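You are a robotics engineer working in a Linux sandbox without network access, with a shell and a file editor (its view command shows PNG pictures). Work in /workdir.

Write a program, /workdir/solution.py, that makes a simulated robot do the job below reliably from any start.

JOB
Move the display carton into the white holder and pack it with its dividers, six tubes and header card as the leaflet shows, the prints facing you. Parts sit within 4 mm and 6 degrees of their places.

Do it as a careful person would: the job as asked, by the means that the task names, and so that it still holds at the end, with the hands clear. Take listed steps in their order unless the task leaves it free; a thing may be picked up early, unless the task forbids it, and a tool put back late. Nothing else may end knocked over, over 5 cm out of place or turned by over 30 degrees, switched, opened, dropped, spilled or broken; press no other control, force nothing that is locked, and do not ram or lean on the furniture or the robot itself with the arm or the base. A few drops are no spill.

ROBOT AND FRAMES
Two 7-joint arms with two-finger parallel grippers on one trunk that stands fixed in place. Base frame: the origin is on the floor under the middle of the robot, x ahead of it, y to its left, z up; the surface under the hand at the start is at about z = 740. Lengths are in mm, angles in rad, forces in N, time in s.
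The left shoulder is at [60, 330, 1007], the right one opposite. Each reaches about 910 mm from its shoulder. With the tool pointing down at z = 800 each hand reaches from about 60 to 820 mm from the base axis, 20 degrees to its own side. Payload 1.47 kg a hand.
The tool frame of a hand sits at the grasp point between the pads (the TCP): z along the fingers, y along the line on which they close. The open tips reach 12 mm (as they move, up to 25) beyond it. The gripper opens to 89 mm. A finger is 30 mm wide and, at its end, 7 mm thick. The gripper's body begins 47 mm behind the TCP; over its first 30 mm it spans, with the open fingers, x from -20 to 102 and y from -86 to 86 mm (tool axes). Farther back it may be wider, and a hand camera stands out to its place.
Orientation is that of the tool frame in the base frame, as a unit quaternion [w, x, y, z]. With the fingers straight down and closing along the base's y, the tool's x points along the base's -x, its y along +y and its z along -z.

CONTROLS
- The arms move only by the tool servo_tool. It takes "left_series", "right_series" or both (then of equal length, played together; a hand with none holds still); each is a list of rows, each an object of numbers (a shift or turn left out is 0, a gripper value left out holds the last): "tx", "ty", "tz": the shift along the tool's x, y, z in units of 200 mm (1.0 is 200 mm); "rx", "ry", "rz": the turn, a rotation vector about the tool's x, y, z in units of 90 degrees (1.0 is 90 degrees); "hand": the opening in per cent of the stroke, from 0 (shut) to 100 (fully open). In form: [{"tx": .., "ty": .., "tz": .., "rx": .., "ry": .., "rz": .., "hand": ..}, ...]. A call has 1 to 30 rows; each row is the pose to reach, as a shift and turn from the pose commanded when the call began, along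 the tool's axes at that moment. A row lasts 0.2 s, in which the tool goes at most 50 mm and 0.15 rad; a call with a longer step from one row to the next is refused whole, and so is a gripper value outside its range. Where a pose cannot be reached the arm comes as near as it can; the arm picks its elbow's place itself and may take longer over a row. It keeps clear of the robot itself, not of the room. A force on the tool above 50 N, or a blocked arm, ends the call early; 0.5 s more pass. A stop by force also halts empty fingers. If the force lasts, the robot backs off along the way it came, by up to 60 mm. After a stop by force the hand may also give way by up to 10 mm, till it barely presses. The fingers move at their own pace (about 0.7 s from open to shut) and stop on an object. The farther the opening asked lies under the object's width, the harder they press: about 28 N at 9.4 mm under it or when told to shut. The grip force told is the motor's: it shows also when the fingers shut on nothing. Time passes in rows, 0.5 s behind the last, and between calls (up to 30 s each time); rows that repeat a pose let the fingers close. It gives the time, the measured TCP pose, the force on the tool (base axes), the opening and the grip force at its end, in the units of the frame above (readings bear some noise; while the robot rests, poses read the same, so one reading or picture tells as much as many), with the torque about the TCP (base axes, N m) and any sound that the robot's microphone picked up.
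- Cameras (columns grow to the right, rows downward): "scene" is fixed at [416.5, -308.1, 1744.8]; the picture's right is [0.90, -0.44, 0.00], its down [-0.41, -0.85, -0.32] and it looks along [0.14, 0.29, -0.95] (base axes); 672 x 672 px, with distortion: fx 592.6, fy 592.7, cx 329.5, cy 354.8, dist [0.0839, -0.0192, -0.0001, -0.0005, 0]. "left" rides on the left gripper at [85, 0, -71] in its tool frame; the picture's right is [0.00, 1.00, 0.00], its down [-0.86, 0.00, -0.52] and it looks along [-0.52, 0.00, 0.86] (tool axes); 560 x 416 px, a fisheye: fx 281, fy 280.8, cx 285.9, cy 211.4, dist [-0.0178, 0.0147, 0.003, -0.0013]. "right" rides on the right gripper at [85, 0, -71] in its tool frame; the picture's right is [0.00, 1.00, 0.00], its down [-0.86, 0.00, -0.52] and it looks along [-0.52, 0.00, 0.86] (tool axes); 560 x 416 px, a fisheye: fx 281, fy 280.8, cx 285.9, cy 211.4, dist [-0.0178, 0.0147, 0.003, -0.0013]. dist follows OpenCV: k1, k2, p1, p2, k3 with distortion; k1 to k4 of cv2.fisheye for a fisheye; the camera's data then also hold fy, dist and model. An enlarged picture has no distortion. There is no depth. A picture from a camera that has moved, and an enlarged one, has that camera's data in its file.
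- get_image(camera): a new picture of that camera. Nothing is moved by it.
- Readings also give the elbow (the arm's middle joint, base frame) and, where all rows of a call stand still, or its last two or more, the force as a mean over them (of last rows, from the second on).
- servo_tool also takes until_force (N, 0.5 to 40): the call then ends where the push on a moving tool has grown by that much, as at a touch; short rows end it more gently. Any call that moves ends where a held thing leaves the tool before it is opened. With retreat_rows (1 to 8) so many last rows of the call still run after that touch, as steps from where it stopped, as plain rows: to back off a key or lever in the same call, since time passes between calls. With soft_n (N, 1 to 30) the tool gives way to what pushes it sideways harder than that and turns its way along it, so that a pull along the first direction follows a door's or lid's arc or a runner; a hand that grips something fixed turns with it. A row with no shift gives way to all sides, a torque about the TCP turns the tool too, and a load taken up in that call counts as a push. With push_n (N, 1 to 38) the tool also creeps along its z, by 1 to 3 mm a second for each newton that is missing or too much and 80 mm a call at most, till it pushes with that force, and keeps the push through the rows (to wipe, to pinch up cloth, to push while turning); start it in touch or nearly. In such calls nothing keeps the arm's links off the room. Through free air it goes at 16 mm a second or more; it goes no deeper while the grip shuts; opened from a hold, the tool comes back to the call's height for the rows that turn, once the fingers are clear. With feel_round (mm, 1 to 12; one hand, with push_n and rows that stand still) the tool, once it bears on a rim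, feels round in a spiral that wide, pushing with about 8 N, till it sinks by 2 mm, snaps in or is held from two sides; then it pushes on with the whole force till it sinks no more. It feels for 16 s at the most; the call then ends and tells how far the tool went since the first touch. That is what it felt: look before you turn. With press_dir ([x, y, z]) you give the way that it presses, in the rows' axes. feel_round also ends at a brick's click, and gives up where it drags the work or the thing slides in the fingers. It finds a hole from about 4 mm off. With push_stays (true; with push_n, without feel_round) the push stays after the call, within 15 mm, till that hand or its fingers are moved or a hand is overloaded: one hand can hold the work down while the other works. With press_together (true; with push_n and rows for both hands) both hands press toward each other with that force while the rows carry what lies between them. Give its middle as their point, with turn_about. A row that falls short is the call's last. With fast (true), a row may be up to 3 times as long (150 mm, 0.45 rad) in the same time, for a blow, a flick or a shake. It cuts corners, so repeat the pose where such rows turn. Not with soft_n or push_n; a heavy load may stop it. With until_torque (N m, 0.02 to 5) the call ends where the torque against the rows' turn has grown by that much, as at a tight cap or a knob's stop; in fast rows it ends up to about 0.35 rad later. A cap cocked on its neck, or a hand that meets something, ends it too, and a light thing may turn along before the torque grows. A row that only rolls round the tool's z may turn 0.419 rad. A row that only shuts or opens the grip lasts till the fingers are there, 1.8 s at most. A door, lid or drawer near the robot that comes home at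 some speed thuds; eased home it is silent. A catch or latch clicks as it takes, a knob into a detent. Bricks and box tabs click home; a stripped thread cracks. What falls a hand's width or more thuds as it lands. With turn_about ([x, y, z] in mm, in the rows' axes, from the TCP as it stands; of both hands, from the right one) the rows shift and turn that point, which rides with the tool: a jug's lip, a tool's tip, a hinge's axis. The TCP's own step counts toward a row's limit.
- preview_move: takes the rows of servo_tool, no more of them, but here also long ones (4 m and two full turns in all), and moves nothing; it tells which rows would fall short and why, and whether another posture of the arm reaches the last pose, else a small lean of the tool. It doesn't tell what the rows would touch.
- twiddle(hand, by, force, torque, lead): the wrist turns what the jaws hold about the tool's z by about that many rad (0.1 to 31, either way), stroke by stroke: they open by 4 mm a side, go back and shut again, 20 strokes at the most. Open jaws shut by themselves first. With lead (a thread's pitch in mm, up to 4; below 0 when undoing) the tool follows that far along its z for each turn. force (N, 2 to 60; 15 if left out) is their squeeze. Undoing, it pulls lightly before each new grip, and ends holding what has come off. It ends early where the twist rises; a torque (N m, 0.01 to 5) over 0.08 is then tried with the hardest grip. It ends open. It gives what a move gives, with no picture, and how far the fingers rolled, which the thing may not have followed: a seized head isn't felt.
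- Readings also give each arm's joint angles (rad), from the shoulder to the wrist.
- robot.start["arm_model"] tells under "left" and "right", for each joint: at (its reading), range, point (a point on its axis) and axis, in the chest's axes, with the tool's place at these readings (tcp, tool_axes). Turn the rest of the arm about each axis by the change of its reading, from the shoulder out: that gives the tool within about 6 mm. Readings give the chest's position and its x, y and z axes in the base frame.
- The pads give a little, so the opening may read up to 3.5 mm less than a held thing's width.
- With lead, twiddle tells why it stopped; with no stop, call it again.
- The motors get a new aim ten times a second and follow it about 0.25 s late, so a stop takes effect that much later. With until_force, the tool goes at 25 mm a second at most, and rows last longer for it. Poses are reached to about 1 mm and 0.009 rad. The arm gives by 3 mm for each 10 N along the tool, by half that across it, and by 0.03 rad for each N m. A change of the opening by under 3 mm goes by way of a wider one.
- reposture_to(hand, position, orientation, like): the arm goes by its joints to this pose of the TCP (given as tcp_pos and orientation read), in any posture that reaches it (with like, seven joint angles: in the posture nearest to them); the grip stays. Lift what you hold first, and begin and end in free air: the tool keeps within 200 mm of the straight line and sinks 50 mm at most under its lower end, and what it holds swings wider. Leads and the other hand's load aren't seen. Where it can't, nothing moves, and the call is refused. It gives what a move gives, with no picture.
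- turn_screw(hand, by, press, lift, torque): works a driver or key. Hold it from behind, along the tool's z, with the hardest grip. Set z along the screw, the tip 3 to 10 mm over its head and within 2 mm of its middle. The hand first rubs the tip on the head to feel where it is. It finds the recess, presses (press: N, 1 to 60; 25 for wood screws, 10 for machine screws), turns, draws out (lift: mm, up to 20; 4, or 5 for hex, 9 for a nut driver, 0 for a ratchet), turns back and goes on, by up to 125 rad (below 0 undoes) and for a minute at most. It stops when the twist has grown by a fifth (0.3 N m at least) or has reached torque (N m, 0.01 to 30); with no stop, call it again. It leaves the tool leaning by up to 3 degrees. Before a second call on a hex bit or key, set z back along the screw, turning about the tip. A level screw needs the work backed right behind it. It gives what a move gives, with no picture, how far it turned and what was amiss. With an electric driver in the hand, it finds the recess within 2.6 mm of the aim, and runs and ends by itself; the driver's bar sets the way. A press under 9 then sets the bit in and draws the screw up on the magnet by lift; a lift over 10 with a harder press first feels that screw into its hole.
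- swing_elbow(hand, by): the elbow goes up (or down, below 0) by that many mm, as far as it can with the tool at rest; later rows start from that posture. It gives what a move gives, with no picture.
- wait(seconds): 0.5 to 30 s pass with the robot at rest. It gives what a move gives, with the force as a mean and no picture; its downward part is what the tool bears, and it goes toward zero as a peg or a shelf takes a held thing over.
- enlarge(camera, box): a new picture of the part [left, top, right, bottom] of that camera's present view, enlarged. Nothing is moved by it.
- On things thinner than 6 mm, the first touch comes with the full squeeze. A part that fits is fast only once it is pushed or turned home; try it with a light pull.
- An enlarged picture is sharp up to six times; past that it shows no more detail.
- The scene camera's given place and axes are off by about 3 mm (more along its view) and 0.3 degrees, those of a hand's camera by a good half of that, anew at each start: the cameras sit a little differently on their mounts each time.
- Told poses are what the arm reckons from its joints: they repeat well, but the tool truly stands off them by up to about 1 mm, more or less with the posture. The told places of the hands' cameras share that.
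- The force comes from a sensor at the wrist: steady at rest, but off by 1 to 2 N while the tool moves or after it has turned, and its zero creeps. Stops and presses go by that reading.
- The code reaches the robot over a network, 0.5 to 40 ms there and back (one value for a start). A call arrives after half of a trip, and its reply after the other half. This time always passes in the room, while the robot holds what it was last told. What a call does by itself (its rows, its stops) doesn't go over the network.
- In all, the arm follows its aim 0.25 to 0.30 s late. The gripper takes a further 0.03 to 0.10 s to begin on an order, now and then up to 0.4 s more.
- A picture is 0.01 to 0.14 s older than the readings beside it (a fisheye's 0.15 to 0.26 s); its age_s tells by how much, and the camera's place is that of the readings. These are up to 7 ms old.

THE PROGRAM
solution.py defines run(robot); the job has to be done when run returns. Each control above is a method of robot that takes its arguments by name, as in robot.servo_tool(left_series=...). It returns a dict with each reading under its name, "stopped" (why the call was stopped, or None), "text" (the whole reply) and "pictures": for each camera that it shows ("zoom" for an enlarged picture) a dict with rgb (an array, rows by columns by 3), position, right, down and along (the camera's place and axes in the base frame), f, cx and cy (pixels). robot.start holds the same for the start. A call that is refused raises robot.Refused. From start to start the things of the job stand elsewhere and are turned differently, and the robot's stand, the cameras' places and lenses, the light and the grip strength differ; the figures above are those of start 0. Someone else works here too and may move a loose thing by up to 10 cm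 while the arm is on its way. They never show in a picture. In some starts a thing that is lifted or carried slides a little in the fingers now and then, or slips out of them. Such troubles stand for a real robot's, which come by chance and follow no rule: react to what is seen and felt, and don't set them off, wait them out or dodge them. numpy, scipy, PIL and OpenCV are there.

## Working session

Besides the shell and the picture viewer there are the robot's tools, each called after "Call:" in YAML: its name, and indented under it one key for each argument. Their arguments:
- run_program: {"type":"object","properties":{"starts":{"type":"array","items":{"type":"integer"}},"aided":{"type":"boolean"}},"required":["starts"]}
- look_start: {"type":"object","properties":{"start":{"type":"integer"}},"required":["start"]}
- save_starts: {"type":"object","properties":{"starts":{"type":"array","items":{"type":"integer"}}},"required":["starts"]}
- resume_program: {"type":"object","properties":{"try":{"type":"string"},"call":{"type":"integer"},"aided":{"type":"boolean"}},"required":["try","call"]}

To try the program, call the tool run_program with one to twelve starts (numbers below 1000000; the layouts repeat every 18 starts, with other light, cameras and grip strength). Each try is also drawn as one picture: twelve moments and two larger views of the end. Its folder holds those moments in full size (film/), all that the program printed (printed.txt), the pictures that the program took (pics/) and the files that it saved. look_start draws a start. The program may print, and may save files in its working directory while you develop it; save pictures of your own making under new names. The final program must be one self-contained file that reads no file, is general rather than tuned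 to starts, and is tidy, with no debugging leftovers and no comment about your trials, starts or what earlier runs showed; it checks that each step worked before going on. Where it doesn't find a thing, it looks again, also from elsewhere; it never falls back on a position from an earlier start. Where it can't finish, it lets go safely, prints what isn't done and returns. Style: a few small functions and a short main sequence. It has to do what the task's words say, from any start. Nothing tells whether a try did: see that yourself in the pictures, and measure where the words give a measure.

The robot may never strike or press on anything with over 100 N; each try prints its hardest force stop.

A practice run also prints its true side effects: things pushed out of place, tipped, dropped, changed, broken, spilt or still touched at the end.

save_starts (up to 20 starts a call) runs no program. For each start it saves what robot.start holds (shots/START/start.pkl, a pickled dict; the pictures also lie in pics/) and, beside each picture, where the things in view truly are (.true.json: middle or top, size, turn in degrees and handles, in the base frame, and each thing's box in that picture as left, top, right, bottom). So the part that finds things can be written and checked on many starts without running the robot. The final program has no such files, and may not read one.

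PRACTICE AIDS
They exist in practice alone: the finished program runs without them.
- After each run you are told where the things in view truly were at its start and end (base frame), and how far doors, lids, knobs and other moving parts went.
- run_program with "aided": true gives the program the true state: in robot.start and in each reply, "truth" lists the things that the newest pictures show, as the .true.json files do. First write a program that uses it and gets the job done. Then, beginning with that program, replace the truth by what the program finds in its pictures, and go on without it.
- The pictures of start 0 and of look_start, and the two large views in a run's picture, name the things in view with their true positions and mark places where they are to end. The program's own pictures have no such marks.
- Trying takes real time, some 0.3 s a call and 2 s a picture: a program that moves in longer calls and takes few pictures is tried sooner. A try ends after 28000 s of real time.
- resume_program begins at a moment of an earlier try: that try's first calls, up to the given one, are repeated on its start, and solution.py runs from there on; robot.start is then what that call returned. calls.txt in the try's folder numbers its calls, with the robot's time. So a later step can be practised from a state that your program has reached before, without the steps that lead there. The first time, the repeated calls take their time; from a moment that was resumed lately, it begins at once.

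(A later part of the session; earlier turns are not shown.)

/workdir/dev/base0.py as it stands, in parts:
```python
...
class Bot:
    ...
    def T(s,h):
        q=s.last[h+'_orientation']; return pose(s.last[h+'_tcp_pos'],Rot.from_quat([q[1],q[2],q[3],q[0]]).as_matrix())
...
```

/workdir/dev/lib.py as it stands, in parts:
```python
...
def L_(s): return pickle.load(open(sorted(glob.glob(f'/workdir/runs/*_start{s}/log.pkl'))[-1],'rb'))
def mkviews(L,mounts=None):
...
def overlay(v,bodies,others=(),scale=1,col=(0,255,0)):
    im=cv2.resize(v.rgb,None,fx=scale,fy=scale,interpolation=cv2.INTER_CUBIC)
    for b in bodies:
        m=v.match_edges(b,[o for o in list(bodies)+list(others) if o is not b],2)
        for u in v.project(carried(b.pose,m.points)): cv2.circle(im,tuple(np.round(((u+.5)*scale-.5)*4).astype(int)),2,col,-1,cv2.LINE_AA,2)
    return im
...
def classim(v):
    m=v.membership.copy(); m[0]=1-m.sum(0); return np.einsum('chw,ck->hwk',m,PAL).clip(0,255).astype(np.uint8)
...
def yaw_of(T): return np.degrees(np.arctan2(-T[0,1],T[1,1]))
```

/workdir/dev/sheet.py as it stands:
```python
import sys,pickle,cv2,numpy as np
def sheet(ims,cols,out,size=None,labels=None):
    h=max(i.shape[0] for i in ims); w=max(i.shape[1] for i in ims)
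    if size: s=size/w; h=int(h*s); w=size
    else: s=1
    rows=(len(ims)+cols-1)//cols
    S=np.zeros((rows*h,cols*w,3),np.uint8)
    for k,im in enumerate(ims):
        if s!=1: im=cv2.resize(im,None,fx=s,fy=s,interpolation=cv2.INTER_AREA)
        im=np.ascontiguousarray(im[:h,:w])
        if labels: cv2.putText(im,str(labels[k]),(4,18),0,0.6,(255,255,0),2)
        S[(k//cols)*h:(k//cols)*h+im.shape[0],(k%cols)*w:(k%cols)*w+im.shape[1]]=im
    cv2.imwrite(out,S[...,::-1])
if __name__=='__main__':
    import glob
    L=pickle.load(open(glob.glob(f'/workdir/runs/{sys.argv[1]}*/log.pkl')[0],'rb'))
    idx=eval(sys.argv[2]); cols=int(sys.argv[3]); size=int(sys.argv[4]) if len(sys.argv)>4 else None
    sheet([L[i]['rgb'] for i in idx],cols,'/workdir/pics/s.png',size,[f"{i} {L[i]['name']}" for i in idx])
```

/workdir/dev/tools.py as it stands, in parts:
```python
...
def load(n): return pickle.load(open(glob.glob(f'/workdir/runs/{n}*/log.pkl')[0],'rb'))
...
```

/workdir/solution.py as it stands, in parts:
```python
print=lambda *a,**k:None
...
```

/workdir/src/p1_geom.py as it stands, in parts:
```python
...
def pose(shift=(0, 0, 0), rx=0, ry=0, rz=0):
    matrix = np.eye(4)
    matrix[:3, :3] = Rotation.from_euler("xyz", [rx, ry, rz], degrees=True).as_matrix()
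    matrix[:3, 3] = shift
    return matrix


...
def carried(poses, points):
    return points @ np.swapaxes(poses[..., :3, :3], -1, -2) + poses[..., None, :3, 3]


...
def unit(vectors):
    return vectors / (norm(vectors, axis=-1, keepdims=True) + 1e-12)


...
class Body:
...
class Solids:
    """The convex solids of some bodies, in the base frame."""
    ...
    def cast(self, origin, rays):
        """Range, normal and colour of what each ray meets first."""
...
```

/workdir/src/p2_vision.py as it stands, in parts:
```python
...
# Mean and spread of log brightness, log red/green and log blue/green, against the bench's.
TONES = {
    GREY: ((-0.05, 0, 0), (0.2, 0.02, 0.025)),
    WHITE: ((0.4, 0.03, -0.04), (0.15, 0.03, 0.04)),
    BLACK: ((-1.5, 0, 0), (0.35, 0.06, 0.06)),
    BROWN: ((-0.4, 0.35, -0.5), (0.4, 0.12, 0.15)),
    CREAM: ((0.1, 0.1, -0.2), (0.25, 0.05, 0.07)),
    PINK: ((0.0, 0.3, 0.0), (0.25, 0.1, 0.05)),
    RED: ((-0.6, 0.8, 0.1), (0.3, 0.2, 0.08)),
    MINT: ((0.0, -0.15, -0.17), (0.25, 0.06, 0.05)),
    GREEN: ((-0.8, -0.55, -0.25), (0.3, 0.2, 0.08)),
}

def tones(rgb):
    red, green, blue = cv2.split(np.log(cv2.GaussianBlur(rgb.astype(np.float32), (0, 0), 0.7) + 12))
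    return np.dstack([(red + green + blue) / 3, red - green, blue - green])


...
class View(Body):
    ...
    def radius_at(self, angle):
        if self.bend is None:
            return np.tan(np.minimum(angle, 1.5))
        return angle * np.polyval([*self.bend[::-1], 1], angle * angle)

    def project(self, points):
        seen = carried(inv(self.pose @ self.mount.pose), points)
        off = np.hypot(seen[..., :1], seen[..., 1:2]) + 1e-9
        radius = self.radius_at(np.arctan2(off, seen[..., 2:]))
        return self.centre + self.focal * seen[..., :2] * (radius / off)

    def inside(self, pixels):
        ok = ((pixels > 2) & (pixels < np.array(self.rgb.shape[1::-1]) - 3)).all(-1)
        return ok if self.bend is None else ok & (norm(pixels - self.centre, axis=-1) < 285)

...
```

View /workdir/start0/pics/000_scene.png

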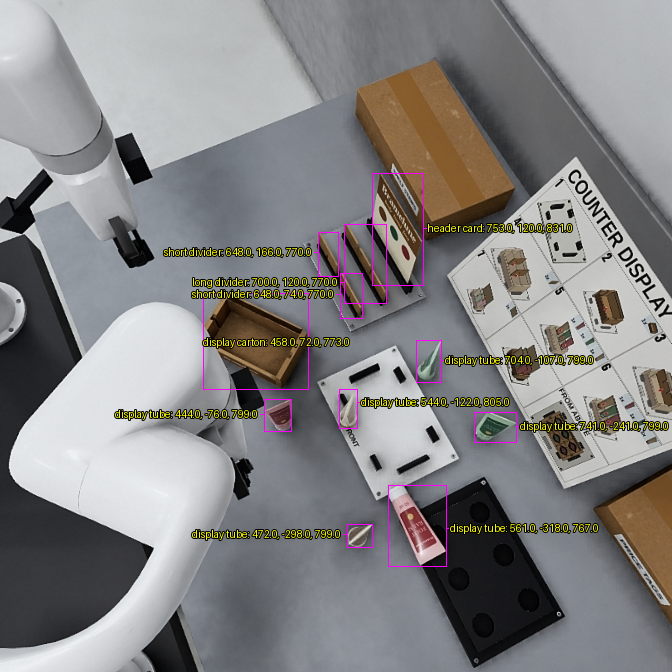

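```bash
cd /workdir/dev; cat > t11.py <<'E'
exec(open('lib.py').read())
def loadF(s):
    W,M=pickle.load(open(f'/workdir/dev/F{s}.pkl','rb'))
    return [Body(SHAPES[n],p,n) for n,p in W],{h:Body(None,M[h]) for h in M}
if __name__=='__main__':
    ims=[]
    for s in (39,41):
        L=L_(s); W,M=loadF(s); V,M=mkviews(L,M)
        for i in (0,7):
            ims+= [V[i].rgb, classim(V[i])]
    sheet(ims,4,'/workdir/pics/s.png',480)
E
python t11.py
```

```text
(no output)
```

View /workdir/pics/s.png

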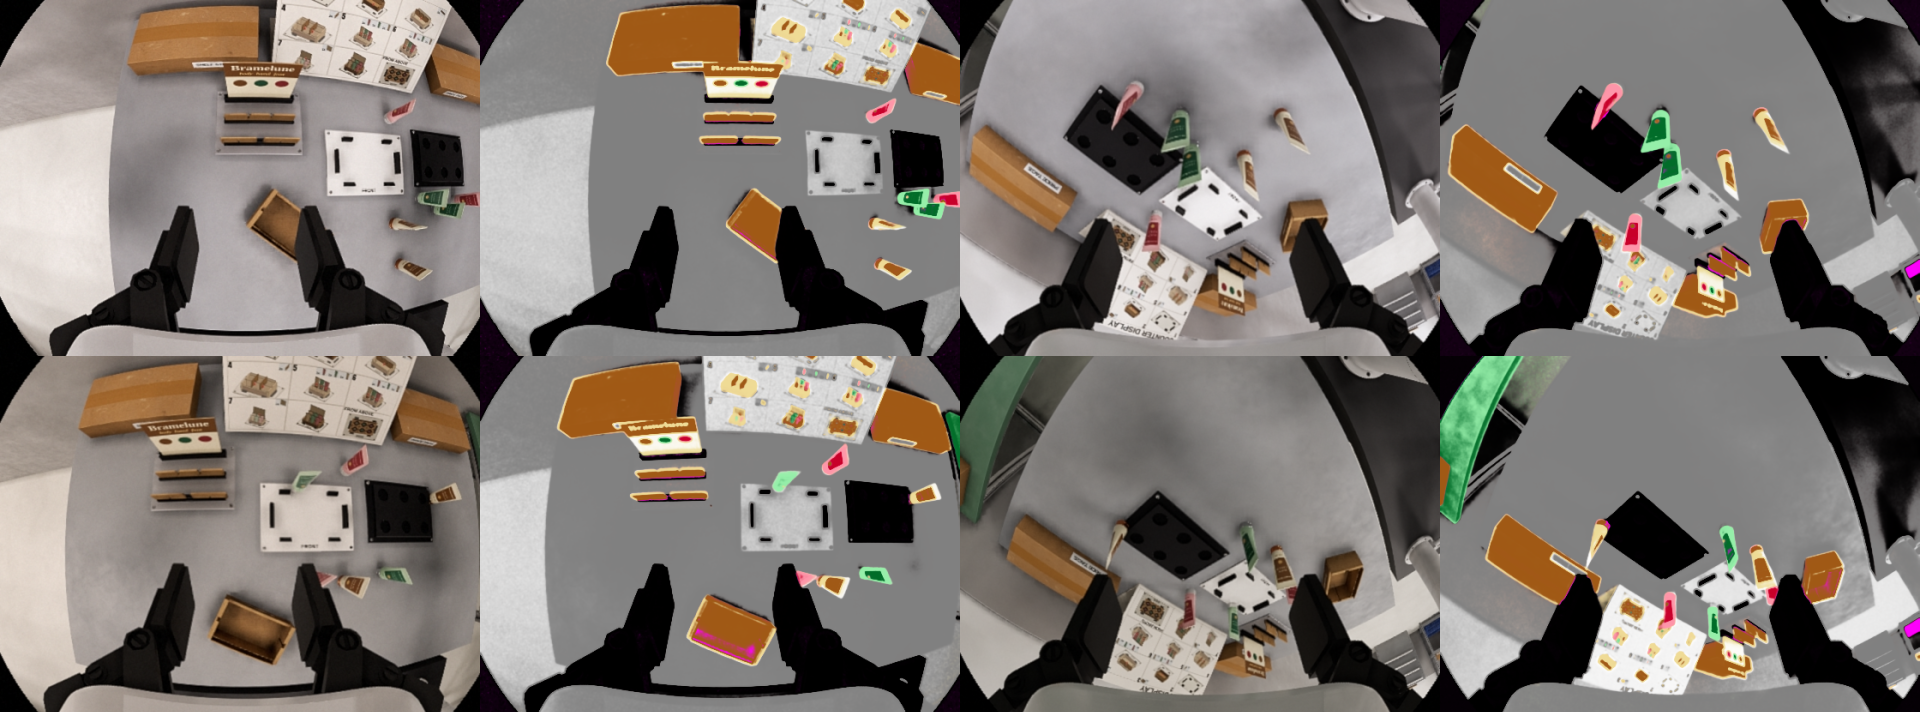

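```bash
cd /workdir/dev; cat >> lib.py <<'E'
def loadF(s):
    W,M=pickle.load(open(f'/workdir/dev/F{s}.pkl','rb'))
    return [Body(SHAPES[n],p,n) for n,p in W],{h:Body(None,M[h]) for h in M}
def render(v,bodies):
    height,width=v.rgb.shape[:2]
    grid=np.dstack(np.meshgrid(np.arange(width),np.arange(height)))
    flat=(grid.reshape(-1,2)-v.centre)/v.focal
    angles=np.linspace(0,1.45,400); angle=np.interp(norm(flat,axis=1),v.radius_at(angles),angles)
    rays=np.c_[unit(flat)*np.sin(angle)[:,None],np.cos(angle)]@(v.pose@v.mount.pose)[:3,:3].T
    d,n,c=Solids(bodies+v.robot_bodies).cast(v.eye,rays)
    return d.reshape(height,width),c.reshape(height,width),v.eye+rays.reshape(height,width,3)*d.reshape(height,width,1)
E
cat > t12.py <<'E'
exec(open('lib.py').read())
from collections import defaultdict
D=defaultdict(list)
for s in range(36,54):
    L=L_(s); W,M=loadF(s); V,M=mkviews(L,M); o=''
    for i in (0,2,5,7,6,8):
        v=V[i]; d,c,P=render(v,W+[BENCH]); t=tones(v.rgb)-v.grey
        grid=np.dstack(np.meshgrid(np.arange(c.shape[1]),np.arange(c.shape[0])))
        for k in range(1,10):
            m=(c==k)&v.inside(grid)&(P[...,0]<830)&(P[...,0]>300)&(abs(P[...,1])<500)&(P[...,2]<(770 if k in(WHITE,BLACK) else 1000))
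            m=cv2.erode(m.astype(np.uint8),np.ones((3,3)))>0
            x=t[m]
            if len(x)>10:
                D[k].append(x[RANDOM.choice(len(x),200)])
                if k==WHITE and i<6 or (k==WHITE and i==7): o+=f' {np.median(x,0)} g{v.grey[0]:.2f}'
    print(s,o)
for k in D:
    x=np.vstack(D[k]); print(k,np.percentile(x,[5,16,50,84,95],axis=0).T.round(2).tolist())
E
python t12.py
```

```text
36  [ 0.36  0.02 -0.04] g4.87 [ 0.34  0.02 -0.05] g4.87 [ 0.42  0.02 -0.05] g4.97 [ 0.45  0.02 -0.05] g4.82
37  [ 0.37  0.01 -0.03] g5.00 [ 0.37  0.02 -0.03] g4.93 [ 0.36  0.02 -0.03] g5.09 [ 0.43  0.02 -0.03] g4.95
38  [ 0.3   0.01 -0.01] g4.94 [ 0.27  0.01 -0.01] g5.19 [ 0.29  0.01 -0.01] g5.01 [ 0.36  0.01 -0.01] g5.08
39  [ 0.34 -0.02 -0.01] g5.12 [ 0.32 -0.01 -0.01] g5.09 [ 0.31 -0.01 -0.01] g5.19 [ 0.34 -0.01 -0.01] g5.16
40  [ 0.43  0.02 -0.02] g4.99 [ 0.43  0.02 -0.03] g4.88 [ 0.45  0.02 -0.03] g5.00 [ 0.49  0.02 -0.03] g4.97
41  [ 0.3  -0.   -0.01] g5.04 [ 0.34  0.   -0.01] g4.94 [ 0.29  0.   -0.01] g5.12 [ 0.43  0.   -0.  ] g4.91
42  [ 0.27  0.02 -0.02] g5.11 [ 0.28  0.02 -0.02] g5.15 [ 0.26  0.02 -0.02] g5.16 [ 0.32  0.02 -0.02] g5.10
43  [ 0.4   0.02 -0.02] g4.78 [ 0.41  0.02 -0.02] g4.96 [ 0.43  0.02 -0.02] g4.82 [ 0.51  0.02 -0.02] g4.90
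44  [ 0.35  0.03 -0.04] g4.83 [ 0.32  0.03 -0.04] g4.88 [ 0.35  0.03 -0.05] g4.83 [ 0.48  0.03 -0.05] g4.80
45  [ 0.33  0.   -0.02] g5.15 [ 0.35  0.01 -0.02] g5.13 [ 0.27  0.01 -0.02] g5.13 [ 0.41  0.01 -0.02] g5.07
46  [ 0.4   0.03 -0.06] g4.97 [ 0.37  0.03 -0.06] g5.01 [ 0.38  0.03 -0.06] g4.96 [ 0.35  0.04 -0.06] g5.06
47  [ 0.34  0.01 -0.02] g4.94 [ 0.33  0.01 -0.02] g4.83 [ 0.33  0.01 -0.02] g5.02 [ 0.44  0.02 -0.02] g4.73
48  [ 0.21  0.01 -0.03] g4.94 [ 0.25  0.01 -0.04] g4.81 [ 0.29  0.01 -0.04] g4.96 [ 0.36  0.01 -0.04] g4.92
49  [ 0.26  0.02 -0.02] g5.03 [ 0.24  0.02 -0.02] g5.06 [ 0.32  0.02 -0.02] g5.05 [ 0.31  0.02 -0.02] g5.08
50  [ 0.4   0.   -0.03] g5.11 [ 0.36  0.01 -0.03] g5.02 [ 0.37  0.   -0.03] g5.12 [ 0.37  0.01 -0.03] g4.97
51  [ 0.41  0.03 -0.04] g5.00 [ 0.41  0.03 -0.04] g4.98 [ 0.39  0.03 -0.04] g5.00 [ 0.38  0.03 -0.04] g4.99
52  [ 0.4   0.01 -0.03] g4.85 [ 0.35  0.01 -0.03] g4.93 [ 0.36  0.01 -0.03] g4.90 [ 0.41  0.02 -0.03] g4.87
53  [ 0.35  0.01 -0.03] g4.90 [ 0.36  0.01 -0.03] g4.94 [ 0.42  0.01 -0.03] g5.04 [ 0.45  0.02 -0.03] g4.95
1 [[-0.37, -0.19, -0.03, 0.08, 0.14], [-0.01, -0.01, -0.0, 0.0, 0.01], [-0.01, -0.0, 0.01, 0.01, 0.02]]
2 [[-0.03, 0.22, 0.35, 0.44, 0.49], [-0.01, 0.0, 0.02, 0.03, 0.04], [-0.07, -0.05, -0.03, -0.01, -0.01]]
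3 [[-2.31, -2.15, -1.71, -1.42, -1.21], [-0.03, -0.01, 0.02, 0.06, 0.16], [-0.12, -0.04, 0.01, 0.04, 0.07]]
4 [[-1.42, -1.03, -0.66, -0.32, -0.08], [0.15, 0.24, 0.3, 0.38, 0.44], [-0.58, -0.52, -0.45, -0.33, -0.19]]
5 [[-0.83, -0.09, 0.2, 0.31, 0.37], [0.0, 0.04, 0.06, 0.09, 0.36], [-0.28, -0.18, -0.15, -0.11, -0.1]]
6 [[-0.3, -0.16, 0.05, 0.21, 0.29], [0.17, 0.2, 0.26, 0.32, 0.35], [-0.04, -0.03, -0.02, -0.01, -0.0]]
7 [[-1.15, -0.94, -0.66, -0.38, -0.17], [0.32, 0.45, 0.69, 0.88, 1.01], [-0.2, -0.04, 0.01, 0.04, 0.07]]
8 [[-0.34, -0.19, 0.03, 0.2, 0.3], [-0.17, -0.15, -0.13, -0.09, -0.07], [-0.22, -0.21, -0.18, -0.14, -0.12]]
9 [[-1.26, -1.07, -0.78, -0.47, -0.24], [-0.62, -0.54, -0.37, -0.2, -0.06], [-0.38, -0.33, -0.27, -0.2, -0.15]]
```

```bash
cd /workdir/dev; python - <<'E'
import re
p='/workdir/src/p2_vision.py'; s=open(p).read()
a=s.index('TONES = {'); b=s.index('}',a)+1
s=s[:a]+'''TONES = {
    GREY: ((-0.07, 0, 0), (0.14, 0.018, 0.02)),
    WHITE: ((0.35, 0.015, -0.025), (0.1, 0.02, 0.025)),
    BLACK: ((-1.6, 0.01, 0), (0.4, 0.05, 0.05)),
    BROWN: ((-0.55, 0.31, -0.44), (0.4, 0.09, 0.12)),
    CREAM: ((0.15, 0.07, -0.16), (0.2, 0.035, 0.045)),
    PINK: ((0.03, 0.26, -0.02), (0.22, 0.08, 0.035)),
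    RED: ((-0.65, 0.7, 0.01), (0.3, 0.2, 0.07)),
    MINT: ((0.02, -0.13, -0.17), (0.22, 0.045, 0.045)),
    GREEN: ((-0.78, -0.4, -0.27), (0.3, 0.17, 0.08)),
}'''+s[b:]
open(p,'w').write(s)
E
cat >> lib.py <<'E'
def rectify(v,T,us,vs,res=2):
    """plane y (across), z (up) of pose T"""
    U,Vv=np.meshgrid(np.arange(us[0],us[1],np.sign(us[1]-us[0])/res),np.arange(vs[1],vs[0],-1/res))
    P=carried(T,np.stack([0*U,U,Vv],-1).reshape(-1,3))
    uv=v.project(P).reshape(*U.shape,2).astype(np.float32)
    im=cv2.remap(v.rgb,uv,None,cv2.INTER_CUBIC)
    return im
E
cat > t13.py <<'E'
exec(open('lib.py').read())
ims=[]
for s in (36,38,43,46):
    L=L_(s); W,M=loadF(s); V,M=mkviews(L,M); R=W[7]
    for i in (0,6):
        im=rectify(V[i],R.pose@pose((52,0,6),ry=1.1)@pose((-1,0,0)),(100,-100),(-10,190),2)
        for z in range(0,190,10): cv2.line(im,(0,int((190-z)*2)),(20 if z%50 else 50,int((190-z)*2)),(255,0,255),1)
        for y in (-70,70): cv2.line(im,(int((100-y)*2),0),(int((100-y)*2),30),(255,0,255),1)
        ims.append(im)
sheet(ims,4,'/workdir/pics/s.png')
E
python t13.py
```

```text
(no output)
```

View /workdir/pics/s.png

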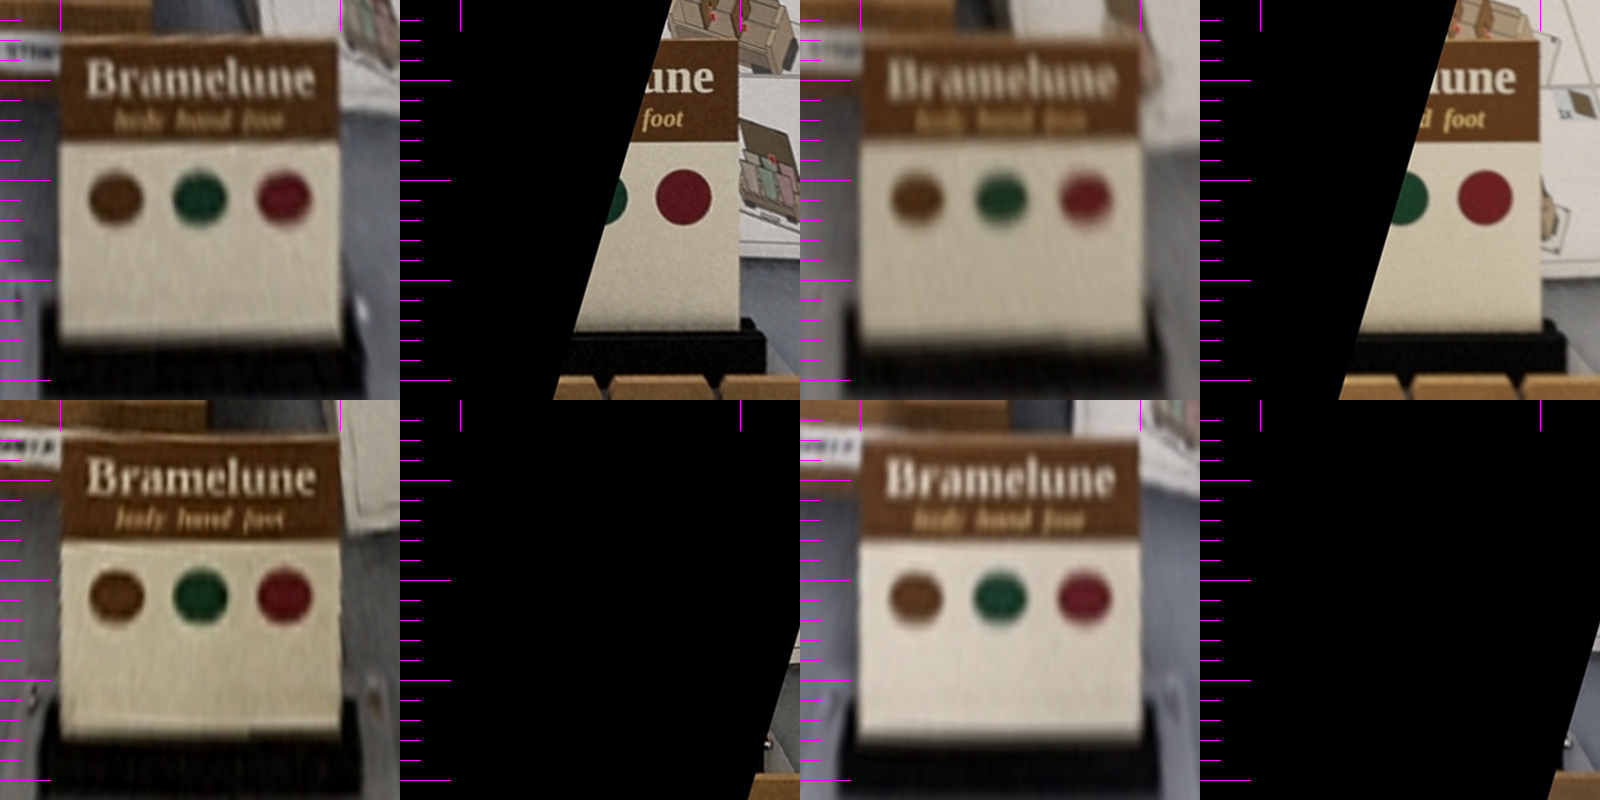

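```bash
cd /workdir/dev; cat > t14.py <<'E'
exec(open('lib.py').read())
ims=[]
for s,c,yaw in ((36,(918,-173),-3),(44,(915,-155),5)):
    L=L_(s); W,M=loadF(s); V,M=mkviews(L,M); B=W[0]; print(B.pose[:2,3],yaw_of(B.pose))
    B.pose=pose((*c,740),rz=yaw)
    for i in (0,5,7):
        ims.append(overlay(V[i],[B],[BENCH],1.15))
sheet(ims,3,'/workdir/pics/s.png')
E
python t14.py; python - <<'E'
import json,glob
for i in range(18):
    for c in ['scene','left','right']:
        for t in json.load(open(f'/workdir/shots/{i}/pics/000_{c}.true.json'))['things']:
            if 'display' not in t['name'] and 'divider' not in t['name'] and 'header' not in t['name']: print(i,c,t)
E
```

```text
[ 919.53 -176.51] -4.125643722184841
[ 911.71 -158.81] 3.3996993850401678
```

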